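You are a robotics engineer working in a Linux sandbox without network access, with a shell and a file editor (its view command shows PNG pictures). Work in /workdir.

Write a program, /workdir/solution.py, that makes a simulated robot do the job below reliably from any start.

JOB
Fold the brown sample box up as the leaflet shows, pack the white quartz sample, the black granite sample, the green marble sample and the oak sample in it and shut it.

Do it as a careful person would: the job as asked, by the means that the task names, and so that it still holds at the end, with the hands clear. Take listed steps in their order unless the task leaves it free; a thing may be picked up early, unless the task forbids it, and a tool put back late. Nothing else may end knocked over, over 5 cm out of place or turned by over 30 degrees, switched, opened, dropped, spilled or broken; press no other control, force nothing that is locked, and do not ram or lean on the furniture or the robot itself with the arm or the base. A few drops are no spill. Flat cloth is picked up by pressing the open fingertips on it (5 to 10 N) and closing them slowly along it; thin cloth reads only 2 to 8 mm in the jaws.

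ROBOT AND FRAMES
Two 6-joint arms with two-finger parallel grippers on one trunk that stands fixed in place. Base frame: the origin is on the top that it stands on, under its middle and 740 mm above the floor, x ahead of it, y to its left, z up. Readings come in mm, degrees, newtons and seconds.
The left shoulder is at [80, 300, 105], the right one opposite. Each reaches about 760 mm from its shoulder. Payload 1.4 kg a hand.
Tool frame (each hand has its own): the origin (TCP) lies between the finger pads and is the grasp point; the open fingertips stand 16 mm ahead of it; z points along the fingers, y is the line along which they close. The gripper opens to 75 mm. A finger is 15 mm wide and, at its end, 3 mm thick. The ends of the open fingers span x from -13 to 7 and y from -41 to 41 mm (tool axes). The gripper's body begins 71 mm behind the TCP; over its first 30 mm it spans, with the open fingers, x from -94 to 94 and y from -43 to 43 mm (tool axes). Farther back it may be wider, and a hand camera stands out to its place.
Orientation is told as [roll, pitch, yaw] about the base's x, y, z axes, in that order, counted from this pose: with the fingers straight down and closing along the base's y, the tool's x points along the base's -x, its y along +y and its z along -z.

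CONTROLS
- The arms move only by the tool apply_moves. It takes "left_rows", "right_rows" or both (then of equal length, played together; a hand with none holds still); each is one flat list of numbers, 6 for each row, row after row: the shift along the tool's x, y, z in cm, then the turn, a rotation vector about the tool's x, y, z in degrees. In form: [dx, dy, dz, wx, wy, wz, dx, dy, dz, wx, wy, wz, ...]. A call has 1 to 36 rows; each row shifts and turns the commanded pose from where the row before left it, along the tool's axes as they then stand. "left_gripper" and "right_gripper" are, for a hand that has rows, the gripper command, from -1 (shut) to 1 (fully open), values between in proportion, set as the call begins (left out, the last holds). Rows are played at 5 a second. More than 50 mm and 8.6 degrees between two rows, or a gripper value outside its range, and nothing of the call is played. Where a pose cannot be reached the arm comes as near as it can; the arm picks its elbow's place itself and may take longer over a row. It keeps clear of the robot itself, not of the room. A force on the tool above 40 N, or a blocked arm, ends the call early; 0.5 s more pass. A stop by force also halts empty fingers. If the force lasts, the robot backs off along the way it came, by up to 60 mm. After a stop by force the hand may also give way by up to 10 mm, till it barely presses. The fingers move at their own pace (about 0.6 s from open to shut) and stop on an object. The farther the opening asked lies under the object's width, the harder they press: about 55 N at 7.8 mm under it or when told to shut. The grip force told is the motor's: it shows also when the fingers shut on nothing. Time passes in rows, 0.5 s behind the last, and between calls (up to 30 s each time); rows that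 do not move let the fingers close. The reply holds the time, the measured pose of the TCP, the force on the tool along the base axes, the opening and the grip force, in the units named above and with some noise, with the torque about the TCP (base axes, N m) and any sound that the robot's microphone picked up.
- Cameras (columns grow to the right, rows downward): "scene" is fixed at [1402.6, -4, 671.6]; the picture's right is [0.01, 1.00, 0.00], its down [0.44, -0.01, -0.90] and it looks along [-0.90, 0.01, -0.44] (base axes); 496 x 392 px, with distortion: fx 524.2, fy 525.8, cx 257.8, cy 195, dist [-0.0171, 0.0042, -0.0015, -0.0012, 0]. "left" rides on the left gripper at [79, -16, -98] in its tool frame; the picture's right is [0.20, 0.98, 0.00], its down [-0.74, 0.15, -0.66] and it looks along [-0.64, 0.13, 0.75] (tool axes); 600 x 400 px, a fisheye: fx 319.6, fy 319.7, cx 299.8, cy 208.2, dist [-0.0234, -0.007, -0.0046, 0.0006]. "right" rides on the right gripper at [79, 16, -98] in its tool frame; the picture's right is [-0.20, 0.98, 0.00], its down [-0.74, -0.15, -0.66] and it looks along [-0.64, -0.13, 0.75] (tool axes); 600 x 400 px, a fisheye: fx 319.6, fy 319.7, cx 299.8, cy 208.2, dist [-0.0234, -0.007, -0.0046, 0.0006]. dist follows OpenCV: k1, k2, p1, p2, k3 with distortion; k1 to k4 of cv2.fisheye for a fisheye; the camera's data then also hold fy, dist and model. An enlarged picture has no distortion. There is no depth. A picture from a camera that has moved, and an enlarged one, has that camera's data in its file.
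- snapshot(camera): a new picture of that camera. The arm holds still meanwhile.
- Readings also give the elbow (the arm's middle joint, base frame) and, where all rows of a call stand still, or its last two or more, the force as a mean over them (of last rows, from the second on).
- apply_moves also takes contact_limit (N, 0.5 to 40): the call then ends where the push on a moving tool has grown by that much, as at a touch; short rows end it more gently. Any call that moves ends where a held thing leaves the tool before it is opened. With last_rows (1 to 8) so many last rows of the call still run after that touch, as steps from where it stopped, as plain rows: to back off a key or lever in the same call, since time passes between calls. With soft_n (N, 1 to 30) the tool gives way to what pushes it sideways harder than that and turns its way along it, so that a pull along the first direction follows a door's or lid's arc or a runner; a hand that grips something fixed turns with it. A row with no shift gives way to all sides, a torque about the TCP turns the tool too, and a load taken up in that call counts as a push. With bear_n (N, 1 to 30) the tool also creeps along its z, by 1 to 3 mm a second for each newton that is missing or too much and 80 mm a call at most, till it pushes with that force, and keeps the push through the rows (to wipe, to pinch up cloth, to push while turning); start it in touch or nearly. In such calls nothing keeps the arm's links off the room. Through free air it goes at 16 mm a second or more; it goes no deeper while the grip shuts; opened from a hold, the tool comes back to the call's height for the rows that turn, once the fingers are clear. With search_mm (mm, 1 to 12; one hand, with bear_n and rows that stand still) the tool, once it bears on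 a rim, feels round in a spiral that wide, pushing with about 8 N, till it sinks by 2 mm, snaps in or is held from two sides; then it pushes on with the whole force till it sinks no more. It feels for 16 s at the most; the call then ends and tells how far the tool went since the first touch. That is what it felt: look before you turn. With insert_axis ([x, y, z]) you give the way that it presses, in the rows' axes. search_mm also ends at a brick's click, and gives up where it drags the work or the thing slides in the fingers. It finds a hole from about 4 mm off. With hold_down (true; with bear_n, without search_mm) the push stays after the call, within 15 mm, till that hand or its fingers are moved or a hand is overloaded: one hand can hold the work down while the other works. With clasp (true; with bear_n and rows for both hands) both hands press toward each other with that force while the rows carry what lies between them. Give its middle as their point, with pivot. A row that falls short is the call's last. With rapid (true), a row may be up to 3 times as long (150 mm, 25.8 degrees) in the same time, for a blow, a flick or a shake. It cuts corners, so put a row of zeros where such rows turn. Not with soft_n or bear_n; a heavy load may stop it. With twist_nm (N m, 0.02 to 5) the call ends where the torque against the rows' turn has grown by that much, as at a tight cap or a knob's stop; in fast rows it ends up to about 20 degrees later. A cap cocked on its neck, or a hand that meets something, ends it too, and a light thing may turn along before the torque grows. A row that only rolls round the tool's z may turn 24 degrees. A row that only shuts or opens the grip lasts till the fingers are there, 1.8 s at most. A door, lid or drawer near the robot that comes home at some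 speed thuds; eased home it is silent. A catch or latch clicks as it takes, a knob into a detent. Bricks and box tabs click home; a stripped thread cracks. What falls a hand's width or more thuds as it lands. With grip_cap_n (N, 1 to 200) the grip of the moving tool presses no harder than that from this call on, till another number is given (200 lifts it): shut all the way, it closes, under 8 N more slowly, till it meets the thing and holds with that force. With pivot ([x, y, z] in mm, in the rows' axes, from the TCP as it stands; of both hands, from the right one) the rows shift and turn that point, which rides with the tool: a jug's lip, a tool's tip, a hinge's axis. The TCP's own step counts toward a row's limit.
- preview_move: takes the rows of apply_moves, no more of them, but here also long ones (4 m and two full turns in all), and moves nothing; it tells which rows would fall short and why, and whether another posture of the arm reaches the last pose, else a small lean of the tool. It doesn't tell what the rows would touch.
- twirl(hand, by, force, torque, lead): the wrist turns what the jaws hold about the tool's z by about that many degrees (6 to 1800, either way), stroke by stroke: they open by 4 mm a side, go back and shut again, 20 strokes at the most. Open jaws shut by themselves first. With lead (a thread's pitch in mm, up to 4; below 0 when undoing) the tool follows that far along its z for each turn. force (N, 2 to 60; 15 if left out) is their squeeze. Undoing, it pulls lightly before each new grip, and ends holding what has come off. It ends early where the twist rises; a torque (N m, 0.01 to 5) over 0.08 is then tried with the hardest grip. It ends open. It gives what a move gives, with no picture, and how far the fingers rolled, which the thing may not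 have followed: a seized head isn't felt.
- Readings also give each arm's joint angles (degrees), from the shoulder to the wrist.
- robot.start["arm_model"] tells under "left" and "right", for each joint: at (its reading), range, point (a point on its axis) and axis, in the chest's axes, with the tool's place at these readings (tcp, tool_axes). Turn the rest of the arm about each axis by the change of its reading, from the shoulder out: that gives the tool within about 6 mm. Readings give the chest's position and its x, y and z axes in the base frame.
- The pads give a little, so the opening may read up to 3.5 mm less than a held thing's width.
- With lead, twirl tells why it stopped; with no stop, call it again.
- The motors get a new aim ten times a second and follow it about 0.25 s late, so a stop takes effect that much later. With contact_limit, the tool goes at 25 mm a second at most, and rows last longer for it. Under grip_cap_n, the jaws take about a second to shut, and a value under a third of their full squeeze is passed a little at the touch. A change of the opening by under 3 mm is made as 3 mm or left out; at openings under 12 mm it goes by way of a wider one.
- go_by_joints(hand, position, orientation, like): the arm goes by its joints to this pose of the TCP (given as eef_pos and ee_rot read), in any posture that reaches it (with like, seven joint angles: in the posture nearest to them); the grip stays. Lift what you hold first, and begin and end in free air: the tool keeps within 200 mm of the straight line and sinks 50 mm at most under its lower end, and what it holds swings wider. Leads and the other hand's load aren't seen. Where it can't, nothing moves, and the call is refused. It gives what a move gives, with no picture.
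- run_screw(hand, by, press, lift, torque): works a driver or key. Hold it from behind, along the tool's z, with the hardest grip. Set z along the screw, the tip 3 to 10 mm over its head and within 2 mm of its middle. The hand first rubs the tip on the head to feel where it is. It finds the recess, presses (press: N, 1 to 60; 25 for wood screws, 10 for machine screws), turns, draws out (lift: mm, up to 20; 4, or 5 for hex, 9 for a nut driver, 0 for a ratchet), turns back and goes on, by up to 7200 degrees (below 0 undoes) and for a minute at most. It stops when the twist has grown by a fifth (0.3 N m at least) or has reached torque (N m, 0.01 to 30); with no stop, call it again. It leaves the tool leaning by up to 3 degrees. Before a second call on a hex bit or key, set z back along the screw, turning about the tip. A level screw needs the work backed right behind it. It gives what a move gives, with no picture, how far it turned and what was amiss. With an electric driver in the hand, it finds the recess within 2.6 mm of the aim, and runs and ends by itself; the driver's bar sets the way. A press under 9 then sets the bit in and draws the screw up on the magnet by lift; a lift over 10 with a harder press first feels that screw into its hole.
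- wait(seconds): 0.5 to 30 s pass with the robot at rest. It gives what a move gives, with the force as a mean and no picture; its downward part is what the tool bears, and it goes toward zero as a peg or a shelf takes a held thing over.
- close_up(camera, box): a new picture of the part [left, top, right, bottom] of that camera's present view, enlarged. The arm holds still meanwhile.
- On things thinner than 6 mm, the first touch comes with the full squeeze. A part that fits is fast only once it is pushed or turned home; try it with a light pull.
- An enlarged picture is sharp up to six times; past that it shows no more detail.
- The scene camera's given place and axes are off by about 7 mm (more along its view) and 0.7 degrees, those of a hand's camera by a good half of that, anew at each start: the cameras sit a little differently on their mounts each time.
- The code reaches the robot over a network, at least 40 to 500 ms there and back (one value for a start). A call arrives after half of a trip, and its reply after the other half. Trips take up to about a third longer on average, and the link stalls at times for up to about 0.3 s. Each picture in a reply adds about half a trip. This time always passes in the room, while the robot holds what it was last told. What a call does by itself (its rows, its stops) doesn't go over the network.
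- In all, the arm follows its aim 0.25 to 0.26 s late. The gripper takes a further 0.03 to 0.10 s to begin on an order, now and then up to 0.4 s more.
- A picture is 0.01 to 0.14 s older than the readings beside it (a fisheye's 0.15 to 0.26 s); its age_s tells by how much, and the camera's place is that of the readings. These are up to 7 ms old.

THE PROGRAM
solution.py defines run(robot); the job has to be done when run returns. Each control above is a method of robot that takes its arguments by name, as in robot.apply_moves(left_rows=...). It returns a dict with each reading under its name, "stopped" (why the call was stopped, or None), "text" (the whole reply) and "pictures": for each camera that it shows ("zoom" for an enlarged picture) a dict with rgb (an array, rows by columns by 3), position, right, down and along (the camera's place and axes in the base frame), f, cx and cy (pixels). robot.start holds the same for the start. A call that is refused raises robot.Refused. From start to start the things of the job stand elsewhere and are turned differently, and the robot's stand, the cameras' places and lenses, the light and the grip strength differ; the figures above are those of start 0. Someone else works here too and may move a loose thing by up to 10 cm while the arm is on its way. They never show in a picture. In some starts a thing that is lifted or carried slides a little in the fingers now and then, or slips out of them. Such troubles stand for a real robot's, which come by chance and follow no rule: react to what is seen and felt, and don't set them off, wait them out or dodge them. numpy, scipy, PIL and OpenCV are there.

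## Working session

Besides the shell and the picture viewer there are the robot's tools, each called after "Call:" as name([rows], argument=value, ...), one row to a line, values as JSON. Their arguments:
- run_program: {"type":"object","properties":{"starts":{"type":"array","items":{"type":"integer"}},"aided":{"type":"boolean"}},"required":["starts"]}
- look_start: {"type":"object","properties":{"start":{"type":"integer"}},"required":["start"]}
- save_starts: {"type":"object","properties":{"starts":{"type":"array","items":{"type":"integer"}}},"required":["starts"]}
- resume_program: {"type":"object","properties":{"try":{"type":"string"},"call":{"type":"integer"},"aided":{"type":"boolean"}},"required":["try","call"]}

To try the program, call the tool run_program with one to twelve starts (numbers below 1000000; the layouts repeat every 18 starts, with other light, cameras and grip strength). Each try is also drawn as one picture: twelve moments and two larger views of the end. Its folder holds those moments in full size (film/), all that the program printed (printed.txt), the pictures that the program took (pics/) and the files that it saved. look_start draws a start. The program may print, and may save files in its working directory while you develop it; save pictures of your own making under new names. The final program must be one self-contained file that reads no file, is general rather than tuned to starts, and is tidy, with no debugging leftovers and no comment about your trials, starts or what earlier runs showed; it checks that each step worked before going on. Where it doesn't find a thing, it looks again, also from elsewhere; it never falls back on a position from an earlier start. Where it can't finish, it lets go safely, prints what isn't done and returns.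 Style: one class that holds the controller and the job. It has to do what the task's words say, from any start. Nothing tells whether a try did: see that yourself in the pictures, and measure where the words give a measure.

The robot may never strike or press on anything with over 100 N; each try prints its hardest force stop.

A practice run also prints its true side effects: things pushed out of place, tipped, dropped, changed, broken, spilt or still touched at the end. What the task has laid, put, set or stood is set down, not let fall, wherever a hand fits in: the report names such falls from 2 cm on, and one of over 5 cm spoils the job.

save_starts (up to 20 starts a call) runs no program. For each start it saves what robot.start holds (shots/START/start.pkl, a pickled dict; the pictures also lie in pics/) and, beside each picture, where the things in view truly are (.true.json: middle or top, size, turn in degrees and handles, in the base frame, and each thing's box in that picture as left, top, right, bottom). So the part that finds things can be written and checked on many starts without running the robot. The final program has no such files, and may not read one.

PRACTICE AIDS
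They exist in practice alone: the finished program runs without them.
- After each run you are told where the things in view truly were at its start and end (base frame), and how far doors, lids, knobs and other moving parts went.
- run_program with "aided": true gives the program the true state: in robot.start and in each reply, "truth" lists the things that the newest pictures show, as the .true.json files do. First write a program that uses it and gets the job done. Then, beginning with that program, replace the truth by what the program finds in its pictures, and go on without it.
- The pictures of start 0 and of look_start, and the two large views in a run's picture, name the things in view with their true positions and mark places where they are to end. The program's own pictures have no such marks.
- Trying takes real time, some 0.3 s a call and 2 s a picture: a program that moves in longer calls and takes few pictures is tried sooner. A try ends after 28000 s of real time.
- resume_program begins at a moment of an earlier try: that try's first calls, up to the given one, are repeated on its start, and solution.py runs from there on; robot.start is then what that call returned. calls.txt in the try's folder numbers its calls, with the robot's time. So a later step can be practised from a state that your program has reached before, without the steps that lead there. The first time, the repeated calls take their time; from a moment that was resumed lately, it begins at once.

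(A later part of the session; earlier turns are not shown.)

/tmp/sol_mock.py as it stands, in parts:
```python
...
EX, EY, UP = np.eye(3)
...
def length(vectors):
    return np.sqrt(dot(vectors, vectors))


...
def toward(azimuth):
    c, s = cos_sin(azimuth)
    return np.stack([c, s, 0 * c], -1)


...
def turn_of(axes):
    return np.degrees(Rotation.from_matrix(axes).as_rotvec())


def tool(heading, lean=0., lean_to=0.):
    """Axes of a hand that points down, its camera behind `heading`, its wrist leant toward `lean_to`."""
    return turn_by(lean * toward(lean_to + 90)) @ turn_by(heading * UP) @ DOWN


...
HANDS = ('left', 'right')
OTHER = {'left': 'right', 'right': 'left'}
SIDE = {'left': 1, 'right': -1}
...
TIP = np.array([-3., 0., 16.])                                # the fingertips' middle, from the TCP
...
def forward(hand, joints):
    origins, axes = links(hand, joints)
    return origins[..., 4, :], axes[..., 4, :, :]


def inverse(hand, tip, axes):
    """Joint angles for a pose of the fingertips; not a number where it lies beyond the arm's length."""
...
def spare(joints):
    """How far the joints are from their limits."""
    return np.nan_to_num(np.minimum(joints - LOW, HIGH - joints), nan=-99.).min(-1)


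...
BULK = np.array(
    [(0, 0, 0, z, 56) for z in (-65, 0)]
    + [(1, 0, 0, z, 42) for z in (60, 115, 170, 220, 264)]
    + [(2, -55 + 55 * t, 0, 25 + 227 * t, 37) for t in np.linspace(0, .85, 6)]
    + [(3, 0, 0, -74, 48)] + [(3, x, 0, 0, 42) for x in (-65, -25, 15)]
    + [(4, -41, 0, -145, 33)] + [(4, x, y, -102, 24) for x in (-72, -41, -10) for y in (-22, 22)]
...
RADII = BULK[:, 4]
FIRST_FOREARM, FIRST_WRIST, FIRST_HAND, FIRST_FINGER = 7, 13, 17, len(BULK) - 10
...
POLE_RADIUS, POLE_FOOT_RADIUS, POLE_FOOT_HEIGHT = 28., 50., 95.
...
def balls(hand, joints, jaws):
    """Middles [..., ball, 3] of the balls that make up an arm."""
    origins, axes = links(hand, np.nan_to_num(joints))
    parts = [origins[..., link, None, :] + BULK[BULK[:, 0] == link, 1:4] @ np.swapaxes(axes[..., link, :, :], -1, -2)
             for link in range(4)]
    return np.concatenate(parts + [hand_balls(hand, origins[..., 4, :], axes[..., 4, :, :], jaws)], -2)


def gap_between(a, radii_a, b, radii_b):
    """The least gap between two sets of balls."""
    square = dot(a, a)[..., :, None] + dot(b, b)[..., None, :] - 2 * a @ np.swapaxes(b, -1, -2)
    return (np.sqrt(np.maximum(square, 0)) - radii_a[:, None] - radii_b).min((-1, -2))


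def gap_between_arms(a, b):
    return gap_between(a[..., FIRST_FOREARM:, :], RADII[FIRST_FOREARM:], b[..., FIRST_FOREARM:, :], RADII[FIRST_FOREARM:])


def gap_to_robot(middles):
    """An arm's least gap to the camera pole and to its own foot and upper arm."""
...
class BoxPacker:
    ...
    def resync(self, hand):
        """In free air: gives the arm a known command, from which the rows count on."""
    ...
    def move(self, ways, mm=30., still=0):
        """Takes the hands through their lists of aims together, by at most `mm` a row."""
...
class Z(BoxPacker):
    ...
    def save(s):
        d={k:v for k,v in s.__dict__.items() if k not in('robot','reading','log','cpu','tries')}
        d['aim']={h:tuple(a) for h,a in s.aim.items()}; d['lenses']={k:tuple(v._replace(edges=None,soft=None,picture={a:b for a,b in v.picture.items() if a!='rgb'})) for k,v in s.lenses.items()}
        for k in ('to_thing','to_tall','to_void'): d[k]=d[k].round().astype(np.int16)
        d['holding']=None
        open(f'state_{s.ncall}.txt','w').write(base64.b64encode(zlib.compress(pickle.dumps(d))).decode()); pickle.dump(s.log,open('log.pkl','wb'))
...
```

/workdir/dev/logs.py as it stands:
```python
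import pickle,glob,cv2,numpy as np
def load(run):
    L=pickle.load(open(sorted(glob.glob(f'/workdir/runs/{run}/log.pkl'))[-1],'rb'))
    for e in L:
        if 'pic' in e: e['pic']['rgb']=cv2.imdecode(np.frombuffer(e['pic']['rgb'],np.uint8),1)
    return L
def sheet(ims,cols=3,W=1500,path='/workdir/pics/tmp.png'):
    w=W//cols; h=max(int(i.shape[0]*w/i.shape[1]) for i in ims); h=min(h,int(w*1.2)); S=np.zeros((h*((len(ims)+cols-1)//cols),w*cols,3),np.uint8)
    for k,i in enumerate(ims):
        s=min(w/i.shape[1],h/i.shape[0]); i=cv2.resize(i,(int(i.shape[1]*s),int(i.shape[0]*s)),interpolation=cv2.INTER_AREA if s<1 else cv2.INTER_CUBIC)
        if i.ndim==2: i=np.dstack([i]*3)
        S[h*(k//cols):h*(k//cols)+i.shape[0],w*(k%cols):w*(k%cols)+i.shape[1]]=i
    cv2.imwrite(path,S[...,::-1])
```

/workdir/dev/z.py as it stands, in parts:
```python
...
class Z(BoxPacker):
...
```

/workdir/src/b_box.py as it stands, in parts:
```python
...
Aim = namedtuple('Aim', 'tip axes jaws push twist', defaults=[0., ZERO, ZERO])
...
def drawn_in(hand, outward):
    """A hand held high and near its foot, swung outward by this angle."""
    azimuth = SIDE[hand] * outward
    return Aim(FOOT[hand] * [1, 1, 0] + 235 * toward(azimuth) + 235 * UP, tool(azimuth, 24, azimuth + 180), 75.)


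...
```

```bash
cd /workdir; cat dev/z.py; cat dev/e44.py dev/e45.py; cat dev/res.sh; cat dev/mk.sh; cat dev/sum.py
```

```text
# ---- development only
import pickle,zlib,base64,time,traceback,os
STATE=None; OVERRIDE=True; VERBOSE=True; STOP_AT=None; TRIES=2; MOVES=6; MOCK=False; FRESH=False; STAY=False; SET={}; STEPS=99
np.set_printoptions(precision=1,suppress=True,linewidth=220)
def AB(k): return ''.join(w[0] for w in k.split()).upper() if k not in('lid','lid flap') else k[-4:].strip()
def FM(v): return ','.join(f'{x:.0f}' for x in v)
class Z(BoxPacker):
    def __init__(s,robot):
        BoxPacker.__init__(s,robot); s.things={}; s.ncall=0; s.log=[]; s.tag='start'; s.fresh={}; s.resumed=False; s.shown={}
        if STATE:
            st=pickle.loads(zlib.decompress(base64.b64decode(STATE))); s.__dict__.update(st); s.resumed=True; s.ncall=NCALL; s.fresh={}
            s.aim={h:Aim(*a) for h,a in s.aim.items()}; s.lenses={k:Shot(*v) for k,v in s.lenses.items()}
            for k in ('to_thing','to_tall','to_void'): setattr(s,k,getattr(s,k).astype(float))
        s.truth(robot.start); s.cpu=time.process_time()
    def say(s,*a): print(f"[{s.ncall} {s.reading['time_s']:.0f}s]",*a)
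    def truth(s,r):
        t=r.get('truth')
        for x in (t['things'] if isinstance(t, dict) else t or []):
            k=x['name'].replace('brown sample box', '').strip() or 'box'; s.things[k]=x; s.fresh[k]=s.ncall
    def call(s,control,**k):
        r=BoxPacker.call(s,control,**k); s.ncall+=1; s.truth(r)
        if r.get('stopped'): s.say('STOPPED',r['stopped'])
        if 'short by' in r['text']: s.say([l for l in r['text'].split('\n') if 'short' in l])
        for l in r['text'].split('\n'):
            if l.startswith('heard'): s.say(l)
        if r.get('pictures'):
            s.log.append(dict(n=s.ncall,tag=s.tag,camera=k['camera'],reading={k:v for k,v in s.reading.items() if k not in('pictures','truth','text')},things=dict(s.things),fresh=dict(s.fresh),
                 state=s.state(),doubts=s.doubts.astype(np.float32),mount=dict(s.mount),samples=dict(s.samples),packed=list(s.packed)))
        return r
    def true_place(s):
        b=s.things.get('box'); return np.array([*b['centre'][:2],b['yaw']],float) if b else s.place
    def true_angles(s): return {k:s.things[k]['now'] if k in s.things else s.angles[k] for k in CREASES}
    def follow(s,shots):
        if MOCK: return [Fit(50,.5,200,s.state(),None) for _ in shots]
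        fits=BoxPacker.follow(s,shots); s.lastfits=' '.join(f'{q.camera[0]}{f.match:.2f}/{f.shown:.0f}' for q,f in zip(shots,fits)); return fits
    def compare(s,tag,creases=CREASES):
        if 'box' not in s.things: return s.say(tag,FM(s.place),getattr(s,'lastfits',''),*[f'{AB(k)} {s.angles[k]:.0f}' for k in creases if creases is not CREASES])
        if MOCK: return
        B,o=frame_of(s.place); e=shift_to(s.place,s.true_place()); T=s.true_angles(); bad=[k for k in CREASES if abs(T[k]-s.angles[k])>10]
        s.say(tag,'at',FM(s.true_place()),'err',FM(e),getattr(s,'lastfits',''),*[f"{AB(k)} {s.angles[k]:.0f}/{T[k]:.0f}" for k in CREASES if k in bad or creases is not CREASES and k in creases])
        if OVERRIDE and s.fresh.get('box',-9)>=s.ncall-3:
            if length(e*[1,1,2])>22: s.say('OVERRIDE place'); s.place=s.true_place(); s.doubt(PLACE,(4,4,2))
            if tag=='inspect':
                if [k for k in bad if k in creases]: s.say('OVERRIDE angles')
                s.angles={**s.angles,**{k:T[k] for k in bad}}
    def track(s,shots): BoxPacker.track(s,shots); s.compare('track')
    def measure(s,creases,shots):
        if MOCK: return True
        r=BoxPacker.measure(s,creases,shots); s.say('measure',r,len(shots),s.lastfits,*[f'{AB(k)} {s.angles[k]:.0f}' for k in creases]); return r
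    def inspect(s,creases):
        s.tag='after '+s.tag.replace('after ',''); BoxPacker.inspect(s,creases); s.compare('inspect',creases)
    def get_ready(s):
        if s.resumed and FRESH:
            s.sent={h:s.read(h) for h in HANDS}; s.aim={h:Aim(*s.pose(h),s.jaws(h)) for h in HANDS}
            for h in HANDS: s.resync(h)
            s.snap('scene'); s.place=s.true_place(); s.angles=s.true_angles(); s.doubt(PLACE,(5,5,2)); s.inspect([])
        if s.resumed: s.tries=Counter(); s.__dict__.update(SET); return
        BoxPacker.get_ready(s); s.compare('found'); s.say('mount',*s.mount.values(),'offs',*s.offset.values())
        s.say(*[f"{k} {FM(v)}"+(f" e{FM(v[:2]-s.things[k+' sample']['centre'][:2])}" if k+' sample' in s.things else '') for k,v in s.samples.items()])
    def find_place(s,plans):
        t=time.process_time(); g=BoxPacker.find_place(s,plans); s.say('goal',g[0] is not None and FM(g[0]),f'{g[1]:.0f} {time.process_time()-t:.0f}s'); return g
    def make_room(s,group):
        if not STAY: return BoxPacker.make_room(s,group)
        return max((s.rehearse(step,s.angles) for step in group),key=lambda p:s.choose(p,s.place).room)
    def carry_out(s,plan):
        c=s.choose(plan,s.place); s.tag=plan.step.words; s.moves=getattr(s,'moves',0)+1
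        if s.moves>MOVES: raise SystemExit
        s.say('DO',plan.step.words,FM(plan.step.script.args[0]) if 'move' in s.tag else '',c.hand,c.style,f'room {c.room:.0f}',f'hold {FM(c.hold.tip[-1])} z{FM(100*c.hold.axes[-1][:,2])} up{FM(100*c.hold.axes[-1][2,:2])}' if c.hold else '')
        BoxPacker.carry_out(s,plan)
    def work(s,*a,**k):
        BoxPacker.work(s,*a,**k)
        if s.rehearsal is None and VERBOSE and not MOCK: s.rep()
    def rep(s):
        B,o=frame_of(s.place); h=s.worker; T=s.true_angles() if 'box' in s.things else {}
        ch={k:v for k,v in T.items() if abs(v-s.shown.get(k,0))>2}; s.shown.update(ch); e=shift_to(s.true_place(),s.place); e[:2]=(e*[1,1,0]@B)[:2]
        s.say('  ',f"{FM((s.pose(h)[0]-o)@B)} e{FM((s.pose(h)[0]-s.aim[h].tip)@B)} F{FM(s.felt(h)@B)} op{s.jaws(h):.0f}",f"H{FM(s.felt(OTHER[h])@B)}" if s.holding else '','|',*[f'{AB(k)}={v:.0f}' for k,v in ch.items()],'| box',FM(e))
    def save(s):
        d={k:v for k,v in s.__dict__.items() if k not in('robot','reading','log','cpu','tries')}
        d['aim']={h:tuple(a) for h,a in s.aim.items()}; d['lenses']={k:tuple(v._replace(edges=None,soft=None,picture={a:b for a,b in v.picture.items() if a!='rgb'})) for k,v in s.lenses.items()}
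        for k in ('to_thing','to_tall','to_void'): d[k]=d[k].round().astype(np.int16)
        d['holding']=None
        open(f'state_{s.ncall}.txt','w').write(base64.b64encode(zlib.compress(pickle.dumps(d))).decode()); pickle.dump(s.log,open('log.pkl','wb'))
    def attempt(s,group):
        s.save(); s.say('STEP',group[0].words,len(group),f'cpu {time.process_time()-s.cpu:.0f}')
        if STOP_AT and STOP_AT in group[0].words or sum(s.tries.values())>=STEPS: raise SystemExit
        s.moves=0
        if max(s.tries[q.words] for q in group)>=TRIES: raise SystemExit
        BoxPacker.attempt(s,group)
def run(robot):
    import sys; out=sys.stdout
    if not MOCK: sys.stdout=open('log.txt','w',buffering=1)
    d=Z(robot)
    try: d.run()
    except SystemExit: pass
    except Exception: traceback.print_exc(file=__import__('sys').stdout)
    d.save(); d.say('END',f'cpu {time.process_time()-d.cpu:.0f}')
    sys.stdout=out; print('END',dict(d.tries) if len(str(d.tries))<90 else [(k,v) for k,v in d.tries.items() if v>1],d.tag)
TRIES=3; MOVES=9
def rows_for(start,poses):
    tip,axes=start; rows=[]
    for t,a in poses:
        rows+=[*((t-a@TIP-tip+axes@TIP)@axes/10),*turn_of(axes.T@a)]; tip,axes=t,a
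    return np.round(rows,3).tolist()
def run(robot):
    d=Z(robot)
    for h in HANDS: d.resync(h)
    out=open('log.txt','w')
    for h,ps in (('right',[((x,-160,30),tool(0)) for x in (300,250,200,160,130,100,70,40,100,160,220)]),('left',[((200,y,30),tool(-60)) for y in (200,100,0,-100,-150)]+[((x,-150,30),tool(-60)) for x in (180,160,140,120,100,80,140,200)])):
        r=robot.preview_move(**{h+'_rows':rows_for(d.sent[h],[(np.array(t,float),a) for t,a in ps])}); print({k:v for k,v in r.items()},file=out)
    r=robot.preview_move(**{h+'_rows':rows_for(d.sent[h],[(np.array((300,SIDE[h]*y,30.)),tool(0)) for y in (200,150,100,80,60,50,40,30,20,80,100)]) for h in HANDS}); print(r,file=out)
#!/bin/bash
# res.sh RUNGLOB STATECALL[:CALL] files...
cd /workdir/dev; run=$(ls -d ../runs/$1* | tail -1); n=${2%%:*}; c=${2##*:}; shift; shift
cat ../src/[a-x]_*.py z.py "$@" > ../solution.py; echo "NCALL=$c" >> ../solution.py; echo "STATE='$(cat $run/state_$n.txt)'" >> ../solution.py; python3 -m py_compile ../solution.py; basename $run
#!/bin/bash
cd /workdir/dev; cat ../src/[a-x]_*.py "$@" > ../solution.py; python3 -m py_compile ../solution.py
# sum.py RUN [v]: compact story of each try
import sys,glob,re
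for r in sorted(glob.glob(f'/workdir/runs/{sys.argv[1]}*'),key=lambda r:int(r.split('start')[-1])):
    out=[]; L=open(r+'/log.txt').read().split('\n')
    for l in L:
        m=re.match(r'\[(\d+) (\d+)s\] (.*)',l)
        if not m:
            if l.strip(): out.append('\n   !! '+l[:150]+'\n  ')
            continue
        n,t,b=m.groups()
        if b.startswith('DO'):
            w=re.match(r'DO (.*?) ([-\d,]*) (left|right) (\(.*?\)) room (-?\d+)',b)
            if not w: out.append(b); continue
            s=w[1].replace('fold the ','').replace('the ','').replace('left','L').replace('right','R').replace(' sample','').replace('move box','mv')
            out.append(f'| {n}:{s} {w[2]}{w[3][0]}{w[5]}')
        elif b.startswith('inspect'):
            e=re.search(r'err (\S+)',b); a=re.findall(r'([A-Za-z]+) (-?\d+)/(-?\d+)',b) if e else re.findall(r' ([A-Za-z]+) (-?\d+)()',b)
            out+= [f'{k}{x}'+(f'/{y}' if y and abs(int(x)-int(y))>3 else '') for k,x,y in a]
            if e and max(abs(int(v)) for v in e[1].split(','))>8: out.append('err'+e[1])
        elif re.match(r'OVERRIDE|STOPPED|heard|END|\[',b): out.append('<'+b[:60]+(f' {t}s' if 'END' in b else '')+'>')
    print(r.split('/')[-1],' '.join(out),'\n')
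```

```bash
cd /workdir; cat > dev/e46.py <<'EOF'
def rows_for(start,poses):
    tip,axes=start; rows=[]
    for t,a in poses:
        rows+=[*((t-a@TIP-tip+axes@TIP)@axes/10),*turn_of(axes.T@a)]; tip,axes=t,a
    return np.round(rows,4).tolist()
def run(robot):
    d=Z(robot); rng=np.random.default_rng(1); data=[]
    for h in HANDS: d.resync(h)
    d.move({h:[drawn_in(h,0)] for h in HANDS})
    for h,jaws,count in (('right',0.,350),('left',75.,250)):
        d.move({OTHER[h]:[drawn_in(OTHER[h],a) for a in (0,30,60,90)]})
        d.move({h:[Aim(np.array([330,SIDE[h]*170,200.]),tool(-SIDE[h]*25,10,180),jaws)]},still=4)
        n=0
        while n<count:
            axes=tool(rng.uniform(-180,180),rng.choice([0,12,26,38,50]),rng.uniform(0,360))
            end=np.array([rng.uniform(-20,170),SIDE[h]*rng.uniform(-200,330),rng.choice([5,20,40,70,120])])
            way=toward(rng.uniform(-60,60)); tips=end+way*np.arange(28)[::-1,None]*8
            q=inverse(h,tips,np.array([axes]*28)); ok=spare(q)>3
            if not ok[:12].all(): continue
            k=len(ok) if ok.all() else ok.argmin(); tips=tips[:k]
            g=gap_to_robot(balls(h,q[:k],jaws))
            if g[0]<45 or (g.min()>25 and tips[-1,0]>90): continue
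            q0=inverse(h,*d.sent[h]); via=[forward(h,q0+t*(q[0]-q0)) for t in (.25,.5,.75)]
            poses=via+[(t,axes) for t in tips]
            try: r=robot.preview_move(**{h+'_rows':rows_for(d.sent[h],poses)})
            except robot.Refused as e: continue
            data.append((h,jaws,tips,axes,r['text'])); n+=1
        d.move({OTHER[h]:[drawn_in(OTHER[h],a) for a in (60,30,0)]})
        d.move({h:[drawn_in(h,0)]})
    pickle.dump(data,open('body.pkl','wb')); data=[]
    for jaws in ((0.,0.),(40.,0.)):
        d.move({h:[Aim(np.array([330,SIDE[h]*220,200.]),tool(-SIDE[h]*15,10,180),j)] for h,j in zip(HANDS,jaws)},still=4)
        n=0
        while n<200:
            mid=np.array([rng.uniform(150,430),rng.uniform(-200,200),0]); az=rng.uniform(-50,50)+90+rng.choice([0,0,90,-90])
            ax={h:tool(rng.uniform(-180,180),rng.choice([0,0,12,26,38]),rng.uniform(0,360)) for h in HANDS}
            tips={h:mid+SIDE[h]*toward(az)*(15+np.arange(26)[::-1,None]*4.)+rng.choice([5,20,40])*UP for h in HANDS}
            q={h:inverse(h,tips[h],np.array([ax[h]]*26)) for h in HANDS}
            if min(spare(q[h]).min() for h in HANDS)<3: continue
            b={h:balls(h,q[h],j) for h,j in zip(HANDS,jaws)}
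            g=gap_between_arms(b['left'],b['right'])
            if g[0]<40 or g.min()>5 or min(gap_to_robot(b[h]).min() for h in HANDS)<50: continue
            poses={}
            for h in HANDS:
                q0=inverse(h,*d.sent[h]); poses[h]=[forward(h,q0+t*(q[h][0]-q0)) for t in (.25,.5,.75)]+[(t,ax[h]) for t in tips[h]]
            try: r=robot.preview_move(**{h+'_rows':rows_for(d.sent[h],poses[h]) for h in HANDS})
            except robot.Refused as e: continue
            data.append((jaws,tips,ax,r['text'])); n+=1
    pickle.dump(data,open('arms.pkl','wb'))
EOF
dev/mk.sh z.py e46.py
```

```text
(no output)
```

Call:
run_program(starts=[46])

```text
start 46: the program ran to its end; ended at 278 s after 1013 calls; force stops 0; side effects: none; picture: runs/085_start46/film.png
truly, at the start (base frame, mm): brown sample box middle [245.0, -124.0, 2.0], turned 178.0 degrees; white quartz sample middle [502.0, 89.0, 14.0], turned 172.0 degrees; brown sample box inside top [245.0, -126.0, 3.0], turned 178.0 degrees; black granite sample middle [429.0, 191.0, 14.0], turned 172.0 degrees; green marble sample middle [422.0, 95.0, 14.0], turned 180.0 degrees; oak sample middle [509.0, 185.0, 14.0], turned 173.0 degrees; brown sample box left lid wing middle [327.0, -327.0, 2.0], turned to 0.0 degrees (shut 90.0, open 0.0); brown sample box left back ear middle [341.0, -228.0, 2.0], turned to 0.0 degrees (shut 90.0, open 0.0); brown sample box lid middle [237.0, -320.0, 2.0], turned to 0.0 degrees (shut 90.0, open 0.0); blue sample tray middle [465.0, 140.0, 6.0], turned 176.0 degrees; brown sample box back wall middle [241.0, -225.0, 2.0], turned to -0.0 degrees (shut 90.0, open 0.0); brown sample box left side middle [345.0, -128.0, 2.0], turned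 to -0.0 degrees (shut 90.0, open 0.0); brown sample box lid flap middle [233.0, -411.0, 2.0], turned to 0.0 degrees (shut 90.0, open 0.0); red t-shirt middle [184.0, 425.0, 34.0], its own corners (two of the hem, then the upper outer ends) [[221.0, 431.0, 1.0], [173.0, 397.0, 1.0], [140.0, 336.0, 1.0], [189.0, 491.0, 1.0]], the middle of its top edge [157.0, 403.0, 60.0], 17% lying open; brown sample box right lid wing middle [146.0, -320.0, 2.0], turned to 0.0 degrees (shut 90.0, open 0.0); brown sample box right back ear middle [140.0, -220.0, 2.0], turned to 0.0 degrees (shut 90.0, open 0.0)
truly, at the end (base frame, mm): brown sample box middle [245.0, -124.0, 2.0], turned 178.0 degrees; white quartz sample middle [502.0, 89.0, 14.0], turned 172.0 degrees; brown sample box inside top [245.0, -126.0, 3.0], turned 178.0 degrees; black granite sample middle [429.0, 191.0, 14.0], turned 172.0 degrees; green marble sample middle [422.0, 95.0, 14.0], turned 180.0 degrees; oak sample middle [509.0, 185.0, 14.0], turned 173.0 degrees; brown sample box left back ear middle [341.0, -228.0, 2.0], turned to 0.0 degrees (shut 90.0, open 0.0); brown sample box back wall middle [241.0, -225.0, 2.0], turned to -0.0 degrees (shut 90.0, open 0.0); brown sample box left side middle [345.0, -128.0, 2.0], turned to -0.0 degrees (shut 90.0, open 0.0); brown sample box left lid wing middle [327.0, -327.0, 2.0], turned to 0.0 degrees (shut 90.0, open 0.0); brown sample box lid middle [237.0, -320.0, 2.0], turned to 0.0 degrees (shut 90.0, open 0.0); blue sample tray middle [465.0, 140.0, 6.0], turned 176.0 degrees; brown sample box right back ear middle [140.0, -220.0, 2.0], turned to 0.0 degrees (shut 90.0, open 0.0); brown sample box right lid wing middle [146.0, -320.0, 2.0], turned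 to 0.0 degrees (shut 90.0, open 0.0); brown sample box left front ear middle [349.0, -26.0, 2.0], turned to -0.0 degrees (shut 90.0, open 0.0); brown sample box right side middle [144.0, -120.0, 2.0], turned to -0.0 degrees (shut 90.0, open 0.0)
truly, parts that move: brown sample box left lid wing turns from 90 (shut) to 0 (open) degrees: 0 at the start, 0 to 0 on the way, 0 at the end; brown sample box left back ear turns from 90 (shut) to 0 (open) degrees: 0 at the start, 0 to 0 on the way, 0 at the end; brown sample box lid turns from 90 (shut) to 0 (open) degrees: 0 at the start, 0 to 0 on the way, 0 at the end; brown sample box back wall turns from 90 (shut) to 0 (open) degrees: -0 at the start, -0 to -0 on the way, -0 at the end; brown sample box left side turns from 90 (shut) to 0 (open) degrees: -0 at the start, -0 to -0 on the way, -0 at the end; brown sample box lid flap turns from 90 (shut) to 0 (open) degrees: 0 at the start, 0 to 0 on the way, 0 at the end; brown sample box right lid wing turns from 90 (shut) to 0 (open) degrees: 0 at the start, 0 to 0 on the way, 0 at the end; brown sample box right back ear turns from 90 (shut) to 0 (open) degrees: 0 at the start, 0 to 0 on the way, 0 at the end
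```

```bash
cd /workdir; cat dev/off.py | head -40; cat > /tmp/b1.py <<'EOF'
import pickle,re,collections
D=pickle.load(open('/workdir/runs/085_start46/body.pkl','rb'))
c=collections.Counter(re.sub(r'[-\d.]+(, \d+)*','N',d[-1])[:160] for d in D)
for k,v in c.most_common(12): print(v,k)
for d in D[:5]: print(d[-1])
D=pickle.load(open('/workdir/runs/085_start46/arms.pkl','rb'))
c=collections.Counter(re.sub(r'[-\d.]+(, \d+)*','N',d[-1])[:160] for d in D)
for k,v in c.most_common(12): print(v,k)
for d in D[:3]: print(d[-1])
EOF
python3 /tmp/b1.py
```

```text
# offline: load src, truth maps
import sys,glob,pickle,time; sys.path.insert(0,'/workdir/dev')
from util import truth as _truth
exec(compile(''.join(open(f).read() for f in sorted(glob.glob('/workdir/src/[a-x]_*.py'))),'src','exec'))
np.set_printoptions(precision=1,suppress=True,linewidth=200)
class R0:
    class Refused(Exception): pass
def packer(n):
    r=R0(); r.start=pickle.load(open(f'/workdir/shots/{n%18}/start.pkl','rb')); d=BoxPacker(r); d.rehearsal=None; d.angles={k:0. for k in CREASES}; return d
def rect(t,size=None):
    B,o=frame_of([*t['centre'][:2],t['yaw']]); p=(CELLS-o)@B; s=size or t['size']; return (abs(p[...,0])<s[0]/2)&(abs(p[...,1])<s[1]/2)
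def truth_map(d,n,free=False):
    T=_truth(n); b=T['brown sample box']; d.place=np.array([*b['centre'][:2],b['yaw']]); d.T=T
    c=TRAYS.get(n)
    if 'blue sample tray' not in T: T['blue sample tray']=dict(centre=c[:2],yaw=c[2],size=(180,200))
    t=T['blue sample tray']; B,o=frame_of([*t['centre'][:2],t['yaw']])
    d.samples={k:np.array([*(o+B@p)[:2],t['yaw']+y]) for k,p,y in (('white quartz',(-39,48,0),-4),('black granite',(40,-48,0),-4),('green marble',(40,48,0),4),('oak',(-39,-48,0),-3))}
    tall=rect(T['box leaflet']) if n in(5,13) else CELLS[...,0]>9999
    thing=tall|rect(T['blue sample tray']) if not free else CELLS[...,0]>9999
    void=(CELLS@toward(-50)>410) if n not in(5,13) and not free else CELLS[...,0]<-90
    d.to_tall,d.to_thing,d.to_void=distances_to(tall&(not free)),distances_to(thing),distances_to(void)
def plans(d,steps):
    out=[]; a=dict(d.angles)
    for s in steps:
        out.append(d.rehearse(s,a)); a={**a,**{k:v[0] for k,v in s.result.items()}}
    return out,a
TRAYS={3:(492,-5,45),2:(425,118,-127),4:(511,129,-11),6:(354,201,-172),7:(387,206,148),8:(462,63,143)}
from logs import load,sheet
def shots_of(d,L):
    out=[]
    for e in L:
        d.reading=e['reading']; out.append(d.shot_of(e['tag'].split()[-1],e['pic']))
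    return out
def overlay(d,shot,state=None,sc=1):
    im=shot.picture['rgb'].copy(); im[shot.clear==0]=im[shot.clear==0]//2+np.array([0,60,0],np.uint8)
    im=cv2.resize(im,None,fx=sc,fy=sc,interpolation=cv2.INTER_CUBIC)
    l,w=d.sighting(shot,d.state() if state is None else state)
    for (u,v),k in zip(l.points[w>0],l.dark[w>0]): cv2.circle(im,(int(((u+.5)*sc-.5)*8),int(((v+.5)*sc-.5)*8)),6,(255,0,0) if k else (0,0,255),-1,shift=3)
    return im
def cal(d,L,S):
223 every row is in reach
105 left hand would fall short: row N (row N: the arm would meet the robot's body; short by N mm and N degrees; no clear posture reaches the last pose from here)
102 right hand would fall short: row N (row N: the arm would meet the robot's body; short by N mm and N degrees; no clear posture reaches the last pose from here; i
89 right hand would fall short: row N (row N: the arm would meet the robot's body; short by N mm and N degrees; no clear posture reaches the last pose from here)
53 left hand would fall short: row N (row N: the arm would meet the robot's body; short by N mm and N degrees; no clear posture reaches the last pose from here; it
11 left hand would fall short: row N (row N: the arm would meet the robot's body; short by N mm and N degrees; another posture of the arm reaches the last pose)
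10 right hand would fall short: row N (row N: the arm would meet the robot's body; short by N mm and N degrees; another posture of the arm reaches the last pose)
4 left hand would fall short: row N (row N: the arm would meet the other arm; short by N mm and N degrees; no clear posture reaches the last pose from here; it do
3 right hand would fall short: row N (row N: the arm would meet the other arm; short by N mm and N degrees; no clear posture reaches the last pose from here; it d
right hand would fall short: row 15, 16, 17, 18, 19, 20, 21, 22, 23, 24, 25, 26, 27, 28, 29, 30, 31 (row 15: the arm would meet the robot's body; short by 4.0 mm and 0.0 degrees; another posture of the arm reaches the last pose)
every row is in reach
right hand would fall short: row 31 (row 31: the arm would meet the robot's body; short by 7.0 mm and 0.0 degrees; no clear posture reaches the last pose from here; it does with the tool turned by [6.0, 13.0, 3.0] degrees about the base axes)
right hand would fall short: row 22, 23, 24, 25, 26, 27, 28, 29, 30, 31 (row 22: the arm would meet the robot's body; short by 8.0 mm and 0.0 degrees; no clear posture reaches the last pose from here)
right hand would fall short: row 22, 23, 24, 25, 26, 27, 28, 29, 30, 31 (row 22: the arm would meet the robot's body; short by 8.0 mm and 0.0 degrees; no clear posture reaches the last pose from here)
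326 every row is in reach
47 left hand would fall short: row N (row N: the arm would meet the other arm; short by N mm and N degrees; another posture of the arm reaches the last pose)
20 right hand would fall short: row N (row N: the arm would meet the other arm; short by N mm and N degrees; another posture of the arm reaches the last pose)
3 left hand would fall short: row N (row N: the arm would meet the other arm; short by N mm and N degrees; another posture of the arm reaches the last pose)
right
2 right hand would fall short: row N (row N: the arm would meet the other arm; short by N mm and N degrees; no clear posture reaches the last pose from here; it d
2 left hand would fall short: row N (row N: the arm would meet the other arm; short by N mm and N degrees; no clear posture reaches the last pose from here; it do
every row is in reach
left hand would fall short: row 19 (row 19: the arm would meet the other arm; short by 3.0 mm and 0.0 degrees; another posture of the arm reaches the last pose)
every row is in reach
```

```bash
cd /workdir; cat > /tmp/b2.py <<'EOF'
import sys; sys.path.insert(0,'/workdir/dev')
from off import *
D=pickle.load(open('/workdir/runs/085_start46/body.pkl','rb'))
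P=[];F=[]
for h,jaws,tips,axes,text in D:
    m=re.search(r'\(row (\d+): the arm would meet the robot.s body; short by ([\d.]+)',text)
    if 'every row' in text: F.append((h,jaws,tips[-1],axes)); continue
    if not m: continue
    k=int(m[1])-4
    if k<1: print('early',k); continue
    t=tips[k]+(tips[k-1]-tips[k])/8*float(m[2]); P.append((h,jaws,t,axes))
pickle.dump((P,F),open('/tmp/PF.pkl','wb'))
def parts(h,jaws,t,axes):
    q=inverse(h,t,axes); m=balls(h,q,jaws)
    rest,radii=m[2:],RADII[2:]; out=length(rest[:,:2])
    pole=np.minimum(out-POLE_RADIUS,np.maximum(out-POLE_FOOT_RADIUS,rest[:,2]-POLE_FOOT_HEIGHT))-radii
    g=length(m[FIRST_HAND:,None]-m[None,:FIRST_FOREARM])-RADII[FIRST_HAND:,None]-RADII[:FIRST_FOREARM]
    i,j=np.unravel_index(g.argmin(),g.shape)
    return pole.min(),pole.argmin()+2,g.min(),i+FIRST_HAND,j,gap_to_robot(m)
R=np.array([parts(*p) for p in P]); print(len(P),len(F))
print('hit: model gap pct',np.percentile(R[:,5],[0,5,25,50,75,95,100]))
Rf=np.array([parts(*p) for p in F]); print('free: model gap pct',np.percentile(Rf[:,5],[0,5,25,50,75,95,100]))
import matplotlib; matplotlib.use('Agg')
EOF
python3 /tmp/b2.py; python3 -c "import matplotlib; print(matplotlib.__version__)"
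```

```text
early 0
369 223
hit: model gap pct [-65.1 -38.5 -14.5  -3.8   3.   24.6  80.7]
free: model gap pct [-48.7 -34.1  -8.4   6.4  19.9  35.5  58.3]Traceback (most recent call last):
  File "/tmp/b2.py", line 23, in <module>
    import matplotlib; matplotlib.use('Agg')
    ^^^^^^^^^^^^^^^^^
ModuleNotFoundError: No module named 'matplotlib'
Traceback (most recent call last):
  File "<string>", line 1, in <module>
    import matplotlib; print(matplotlib.__version__)
    ^^^^^^^^^^^^^^^^^
ModuleNotFoundError: No module named 'matplotlib'
```

```bash
cd /workdir; cat > /tmp/b3.py <<'EOF'
import sys; sys.path.insert(0,'/workdir/dev')
from off import *
P,F=pickle.load(open('/tmp/PF.pkl','rb'))
def parts(h,jaws,t,axes):
    q=inverse(h,t,axes); m=balls(h,q,jaws)
    rest,radii=m[2:],RADII[2:]; out=length(rest[:,:2])
    pole=np.minimum(out-POLE_RADIUS,np.maximum(out-POLE_FOOT_RADIUS,rest[:,2]-POLE_FOOT_HEIGHT))-radii
    g=length(m[FIRST_HAND:,None]-m[None,:FIRST_FOREARM])-RADII[FIRST_HAND:,None]-RADII[:FIRST_FOREARM]
    i,j=np.unravel_index(g.argmin(),g.shape)
    return pole.min(),pole.argmin()+2,g.min()-12,i+FIRST_HAND,j,gap_to_robot(m),q,m
def show(p):
    a=parts(*p); s=SIDE[p[0]]; m=a[7]*[1,s,1]; k=m[2:,0].__sub__(RADII[2:]).argmin()+2
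    print(p[0][0],(p[2]*[1,s,1]).round(),f'pole {a[0]:.0f}@{a[1]} own {a[2]:.0f}@{a[3]},{a[4]}','q',a[6].round(),'rear',k,m[k].round())
print(BULK[FIRST_HAND:].shape,FIRST_HAND,FIRST_FINGER)
P.sort(key=lambda p:-parts(*p)[5])
for p in P[:28]: show(p)
print('low hits')
for p in P[-14:]: show(p)
F.sort(key=lambda p:parts(*p)[5]); print('free')
for p in F[:10]: show(p)
EOF
python3 /tmp/b3.py
```

```text
(19, 5) 17 26
r [ 101. -262.   20.] pole 81@7 own 218@25,6 q [73. 51. 65. 31. 40. 16.] rear 2 [ 80. 236. 142.]
l [ 137. -246.   20.] pole 65@9 own 261@17,6 q [-76.  38.  82.  23. -10. -35.] rear 2 [ 74. 244. 152.]
r [ 114. -230.   20.] pole 63@8 own 225@17,6 q [ 77.  44.  68.  51.  35. -96.] rear 2 [ 74. 240. 148.]
l [ 163. -202.    5.] pole 49@9 own 242@17,6 q [-80.  41.  75.  41.  11. -35.] rear 2 [ 71. 242. 151.]
r [140.  38.   5.] pole 90@26 own 48@25,0 q [ 51. -18. 159.  -1.  33.   6.] rear 6 [ 22. 348. 356.]
l [139. 151.   5.] pole 50@14 own 47@34,0 q [-76. -19. 145.  55.   0.  85.] rear 6 [ 44. 365. 354.]
l [ 231. -142.    5.] pole 45@16 own 246@17,4 q [-80.  25. 112.  13.  42. -98.] rear 2 [ 68. 256. 160.]
l [ 32. 148.  40.] pole 42@30 own 40@31,1 q [-68.  -2. 133.  70. -17. -54.] rear 25 [  0. 120. 177.]
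l [114. 155.   5.] pole 57@25 own 37@33,0 q [-45. -12. 143.  58.  -8. -74.] rear 6 [ 35. 325. 363.]
r [ 68. 400.   5.] pole 242@2 own 33@26,0 q [-72.   8. 134.  76.   6. -91.] rear 25 [ -4. 480.  99.]
r [177.  68.   5.] pole 125@20 own 33@25,0 q [ 46. -27. 163.   0.  27.  -7.] rear 6 [-11. 372. 340.]
l [112.  35.  20.] pole 31@26 own 45@25,0 q [-58. -22. 156.   8. -34.  16.] rear 6 [ 18. 368. 349.]
r [115. 214.   5.] pole 65@14 own 30@29,0 q [ 71.  -6. 140.  65. -17.  53.] rear 25 [ 13. 184. 100.]
l [  75. -124.    5.] pole 29@25 own 204@17,6 q [-83.  42.  70.  67.   0. -54.] rear 25 [ -4. -97. 121.]
l [110. 154.   5.] pole 119@25 own 28@31,0 q [-23.   5. 144.  58. -29. -51.] rear 2 [ 83. 290. 165.]
l [127. 140.  20.] pole 136@26 own 28@31,0 q [ -8.  -3. 154.  46. -48. -30.] rear 6 [ 68. 299. 369.]
l [101. 151.  40.] pole 42@25 own 26@35,1 q [-59. -27. 141.  66.   0. -90.] rear 6 [ 10. 385. 341.]
r [ 98. 211.   5.] pole 79@25 own 25@23,1 q [ 39.  -4. 142.  68.   2.  70.] rear 6 [ 60. 300. 368.]
l [202. 198.  40.] pole 196@29 own 25@19,1 q [ -10.  -26.  143.   64.  -12. -111.] rear 6 [-34. 317. 342.]
l [161. 109.   5.] pole 78@19 own 24@17,1 q [-74. -53. 170.  25.   1.  87.] rear 6 [  8. 483. 265.]
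l [142. 132.   5.] pole 124@32 own 24@25,0 q [-27. -28. 158.  40. -49.  72.] rear 6 [-31. 347. 339.]
r [ 76. 177.   5.] pole 122@25 own 24@23,1 q [ 28.   3. 146.  59.  26.  34.] rear 2 [ 80. 289. 165.]
l [217. 383.  40.] pole 203@5 own 22@19,1 q [ 75.  -8. 143.  68. -31. -98.] rear 6 [ 55. 283. 366.]
r [  25. -176.    5.] pole 22@9 own 213@17,6 q [85. 44. 71. 61. 11. 94.] rear 25 [ -30. -194.  136.]
l [115. 128.  20.] pole 118@27 own 22@35,0 q [-14.   3. 152.  52. -44. -65.] rear 2 [ 82. 294. 165.]
l [177. 382.   5.] pole 153@6 own 21@31,0 q [ 52. -26. 149.  58.   0. -83.] rear 6 [ -0. 223. 341.]
l [114. 134.  40.] pole 70@35 own 21@22,1 q [-83. -52. 154.  52.  -3.  80.] rear 6 [ 36. 485. 269.]
l [  25. -117.    5.] pole 20@30 own 214@25,4 q [-83.  36.  86.  54. -38.  50.] rear 34 [   5. -111.   92.]
low hits
r [122. -61.   5.] pole -43@13 own 184@25,2 q [ 95.  15. 119.  29. -20. -57.] rear 14 [ 25. -89. 183.]
l [ 58. -25. 120.] pole -44@18 own 183@30,2 q [-92.   5.  96.  72. -10.  86.] rear 18 [  4.   7. 230.]
r [ 43. 121.  20.] pole -44@14 own 15@25,1 q [ 98.  -8. 133.  55.   0. -13.] rear 18 [ -4.  62. 122.]
l [ 75. -26. 120.] pole -44@11 own 104@25,4 q [-100.   20.   82.   78.   26.  -14.] rear 14 [ -12. -119.  288.]
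r [164.  63.  40.] pole -45@14 own 78@25,2 q [ 97.   1. 132.  44. -38. -37.] rear 14 [ 23. -12. 174.]
r [ 104. -141.   20.] pole -45@12 own 234@17,4 q [ 98.  21. 111.  24. -46.  97.] rear 25 [ -36. -136.   52.]
r [  87. -123.   70.] pole -46@9 own 135@25,6 q [105.  42.  69.  74. -38. -47.] rear 14 [ -70. -188.  187.]
r [ 57. -49.  70.] pole -53@11 own 120@25,4 q [103.  25.  87.  68. -26.   5.] rear 14 [ -42. -134.  235.]
r [ 97. -58. 120.] pole -54@15 own 169@25,2 q [ 98.  -7. 119.  34. -19. -55.] rear 14 [ 11. -29. 304.]
l [122. -36. 120.] pole -55@14 own 129@25,1 q [-99. -15. 132.  21.  30.  40.] rear 14 [ 13.   7. 292.]
r [ 101. -125.   70.] pole -55@12 own 202@25,3 q [100.  16. 107.  30. -27. -53.] rear 14 [ -11. -116.  242.]
l [ 105. -138.   70.] pole -56@12 own 206@25,2 q [-100.   18.  106.   21.   39.    8.] rear 14 [ -13. -126.  244.]
r [ 25.  62. 120.] pole -62@15 own 91@25,3 q [103.   4.  99.  80. -12.  28.] rear 14 [-16. -42. 297.]
l [103.  74. 120.] pole -65@14 own 49@25,3 q [-101.   -7.  113.   71.   26.    7.] rear 14 [  3.  -4. 288.]
free
r [  34. -151.   70.] pole -49@13 own 218@25,2 q [ 97.  13. 107.  22.  -4. -30.] rear 18 [ -24. -124.  179.]
r [  16. -113.   20.] pole -48@9 own 198@25,5 q [101.  38.  74.  68.   0. -63.] rear 18 [ -60. -111.  122.]
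l [125. -76.  40.] pole -48@13 own 157@25,2 q [-98.  16. 111.  33.  33.  24.] rear 14 [   6. -108.  210.]
r [128. -45.  40.] pole -43@11 own 132@25,3 q [ 97.  25.  99.  55. -38.   2.] rear 14 [   6. -132.  188.]
r [124.  48.   5.] pole -42@15 own 104@25,0 q [ 97.   6. 128.  44. -38.  39.] rear 14 [ 22. -32. 168.]
r [  26. -118.   70.] pole -42@9 own 101@25,6 q [ 97.  45.  51.  84.   0. -26.] rear 18 [ -32. -166.  172.]
l [ 112. -148.   20.] pole -40@10 own 209@25,5 q [-97.  36.  85.  49.  24.  61.] rear 14 [  -1. -189.  185.]
r [ 70.  16. 120.] pole -38@13 own 81@25,4 q [ 95.  11.  90.  79. -12.   3.] rear 13 [ 30. -23. 372.]
l [   9. -135.   40.] pole -36@8 own 96@25,6 q [-97.  52.  45.  83.   0.   6.] rear 34 [ -46. -175.   98.]
r [ 19. -46. 120.] pole -36@24 own 107@25,5 q [95. 26. 69. 84.  0. 19.] rear 25 [-16.  30. 236.]
```

```bash
cd /workdir; cat > /tmp/b4.py <<'EOF'
import sys; sys.path.insert(0,'/workdir/dev')
from off import *
P,F=pickle.load(open('/tmp/PF.pkl','rb'))
def M(L): return np.array([balls(h,inverse(h,t,a),j)*[1,SIDE[h],1] for h,j,t,a in L])
MP,MF=M(P),M(F)
grp=np.array([0,0,1,1,1,1,1]+[2]*6+[3,4,4,4,5]+[6]*6+[7,8]+[9,9,10,10,10,10,11,11,12,12])
def box(m,c,half):
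    d=abs(m-c)-half; return length(d.clip(0))+d.max(-1).clip(max=0)
def gaps(p,m):
    r=RADII+p[:13][grp]
    px,pr,fr,fh,a,b,h,a2,b2,h2,up,l1,cx,cx2=p[13:]
    rest=m[:,2:]; rr=r[2:]; out=length(rest[...,:2]-[px,0])
    g1=(out-pr-rr).min(1)
    g2=(np.hypot((out-fr).clip(0),(rest[...,2]-fh).clip(0))-rr).min(1)
    hand=m[:,FIRST_WRIST:]; rh=r[FIRST_WRIST:]; ab=hand*1; ab[...,1]=abs(ab[...,1])
    g3=(box(ab,[cx,300,0],[a,b,h])-rh).min(1)
    g4=(box(ab,[cx2,300,0],[a2,b2,h2])-rh).min(1)
    g5=gap_between(m[:,FIRST_HAND:],r[FIRST_HAND:],m[:,2:7],RADII[2:7]+up)
    g6=gap_between(m[:,FIRST_HAND:],r[FIRST_HAND:],m[:,1:2],RADII[1:2]+l1)
    return np.array([g1,g2,g3,g4,g5,g6])
p0=np.r_[np.zeros(13),0,20,45,90,45,110,30,50,50,90,0,0,60,60]
def res(p):
    return np.r_[gaps(p,MP).min(0),gaps(p,MF).min(0).clip(max=0),(p-p0)/12]
best=None; rng=np.random.default_rng(0)
for k in range(8):
    r=optimize.least_squares(res,p0+rng.normal(0,1,len(p0))*np.r_[np.ones(13)*3,np.ones(14)*12]*(k>0),loss='soft_l1',f_scale=3)
    print(round(r.cost),r.x.round())
    if best is None or r.cost<best.cost: best=r
p=best.x; g=gaps(p,MP); print(np.percentile(g.min(0),[0,2,10,25,50,75,90,98,100]),np.bincount(g.argmin(0)))
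print(np.percentile(gaps(p,MF).min(0),[0,2,10,25]))
for i in range(6): print(i,np.percentile(g[i][g.argmin(0)==i],[0,10,50,90,100]) if (g.argmin(0)==i).any() else '')
np.save('/tmp/p.npy',p)
EOF
OMP_NUM_THREADS=1 python3 /tmp/b4.py
```

```text
3753 [  0.   0.  10.  11.  17.  37.  33.   0.  34.  24.  36.  32.  41.  -0. -30.  17.  55.  10.  77.  41.  40.  19.  98. -37. -26.  59.  50.]
2391 [  -2.    1. -182.  -39.  -43.  -33.  -24.  -25.  -19.  -23.  -13.  -16.  -12.  -26.   34.  178.  111.   48.  117.   73.   69.   63.  141.   17.   -9.   61.   69.]
2607 [  0.   0. -42. -43. -42. -33. -24. -19. -22. -26. -16. -28. -12.  16.  13. 119. 107.  75. 161.  31.  64.  61. 105.  20.  31.  81.  74.]
3868 [ -0.  -0. -16. -18. -10.  12.   7.   1.   8.  -0.  11.   5.  16.  -0.  -3.  41.  70.  38. 101.  51.  51.  35.  91. -11.   1.  53.  61.]
3930 [ -1.   0.   6.  -2.  11.  32.  28.  -2.  28.  21.  31.  -3.  35.   1. -24.  22.  56.  13.  81.  46.  33.  23.  88. -31. -19.  59.  45.]
3903 [  2.   3.   1.   3.   9.  30.  25.  17.  25.  -2.  29.  22.  32.  -1. -21.  25.  62.  21.  84.  43.  19.  50.  91. -28. -16.  54.  52.]
2297 [ -0.  -0. -42. -40. -42. -33. -24. -24. -24. -26. -17. -15. -12.  15.  13. 173. 107.  52. 143.  32.  65.  63. 100.  21.  31.  67.  75.]
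2647 [  0.   0. -43. -43. -52. -33. -24. -24. -23. -27. -16. -72. -12.  -1.  21. 141. 107.  46. 156.  33.  63.  69. 122.  21.  31. 109.  72.]
[-16.2 -10.4  -5.4  -0.7  -0.2   1.8   5.8  14.   28.4] [ 29 145  19  49  15 112]
[-3.4 -1.8 -0.2 -0.2]
0 [-9.3 -6.1 -0.4 12.1 28.4]
1 [-0.2 -0.2 -0.2  0.1  5.6]
2 [-9.3 -3.5 -0.4 12.1 16.3]
3 [-14.2  -9.8   0.4   9.9  14.4]
4 [-5.6 -5.4  1.4  4.4  7.3]
5 [-16.2  -6.5  -0.1   7.   14.2]
```

```bash
cd /workdir; sed -i 's|g2=(np.hypot((out-fr).clip(0),(rest\[...,2\]-fh).clip(0))-rr).min(1)|g2=(np.hypot((out-fr).clip(0),(rest[...,2]-fh).clip(0))+np.maximum(out-fr,rest[...,2]-fh).clip(max=0)-rr).min(1)|' /tmp/b4.py; OMP_NUM_THREADS=1 python3 /tmp/b4.py
cat > /tmp/b5.py <<'EOF'
import sys; sys.path.insert(0,'/workdir/dev')
from off import *
P,F=pickle.load(open('/tmp/PF.pkl','rb'))
im=np.full((900,1500,3),255,np.uint8)
def px(p,k): return (int(k*500+150+p[0]*1.0),int(450-p[1]*1.0))
for k,idx in enumerate((FIRST_FINGER,FIRST_HAND,25)):
    for y in range(-400,401,100): cv2.line(im,px((-100,y),k),px((330,y),k),(220,220,220))
    for x in range(-100,301,100): cv2.line(im,px((x,-400),k),px((x,400),k),(220,220,220))
    for L,c in((F,(0,160,0)),(P,(255,0,0))):
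        for h,j,t,a in L:
            m=balls(h,inverse(h,t,a),j)*[1,SIDE[h],1]; cv2.circle(im,px(m[idx],k),2+int(m[idx][2]/60),c,1)
cv2.imwrite('/workdir/pics/tmp.png',im[...,::-1])
EOF
python3 /tmp/b5.py
```

```text
3769 [  0.   0.   4.   4.  10.  31.  26.   0.  28.  19.  29.  25.  34.   1. -23.  23.  56.  14.  83.  45.  43.  21.  94. -30. -19.  60.  53.]
4041 [ -0.   1. -50. -51. -45. -22. -30. -26. -22. -33. -21. -24. -17.  -1.  31.  77.  82.  54. 129.  81.  68.  69. 140.  22.  -0.  63.  77.]
4300 [ -0.   0. -34. -33. -32. -15. -16. -16. -15. -22. -11. -19.  -7.  16.   9.  47.  95.  69. 161.  27.  61.  50.  99.  12.  24.  79.  71.]
3765 [  0.   0.   5.   8.  14.  34.  30.  -1.  31.  21.  33.  28.  37.  -2. -25.  22.  57.  13.  80.  43.  42.  21.  93. -33. -22.  59.  52.]
3929 [ -4.   1.   4.   4.  11.  31.  27.  -5.  28.  21.  31.  -8.  35.   0. -23.  23.  56.  13.  81.  46.  32.  23.  83. -31. -18.  60.  46.]
3903 [  2.   3.   1.   3.   9.  30.  25.  17.  25.  -2.  29.  22.  32.  -1. -21.  25.  62.  21.  84.  43.  19.  50.  91. -28. -16.  54.  52.]
4107 [  0.  -0. -48. -47. -43. -19. -24. -26. -23. -23. -19. -19. -14.  -2.  30.  74.  82.  55. 145.  41.  66.  63. 101.  21.  32.  70.  76.]
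3698 [ -0.   0. -51. -48. -46. -22. -24. -28. -24. -25. -22. -25. -16.  -2.  32.  78.  82.  55. 133.  67.  66.  60. 122.  22.  33.  64.  76.]
[-22.  -15.4  -7.6  -3.6   0.2   4.    7.5  14.4  20.8] [ 56  81  50  42  21 119]
[-16.7  -6.    0.    6.8]
0 [-22.  -14.2   1.2   9.2  20.2]
1 [-15.5  -6.2   0.3   8.3  20.8]
2 [-11.2  -5.7  -0.3   6.9  14. ]
3 [-12.6  -7.9  -0.2   9.4  16.9]
4 [-6.6 -6.3  0.7  4.  13. ]
5 [-17.5  -6.7   0.2   5.7  16.9]
```

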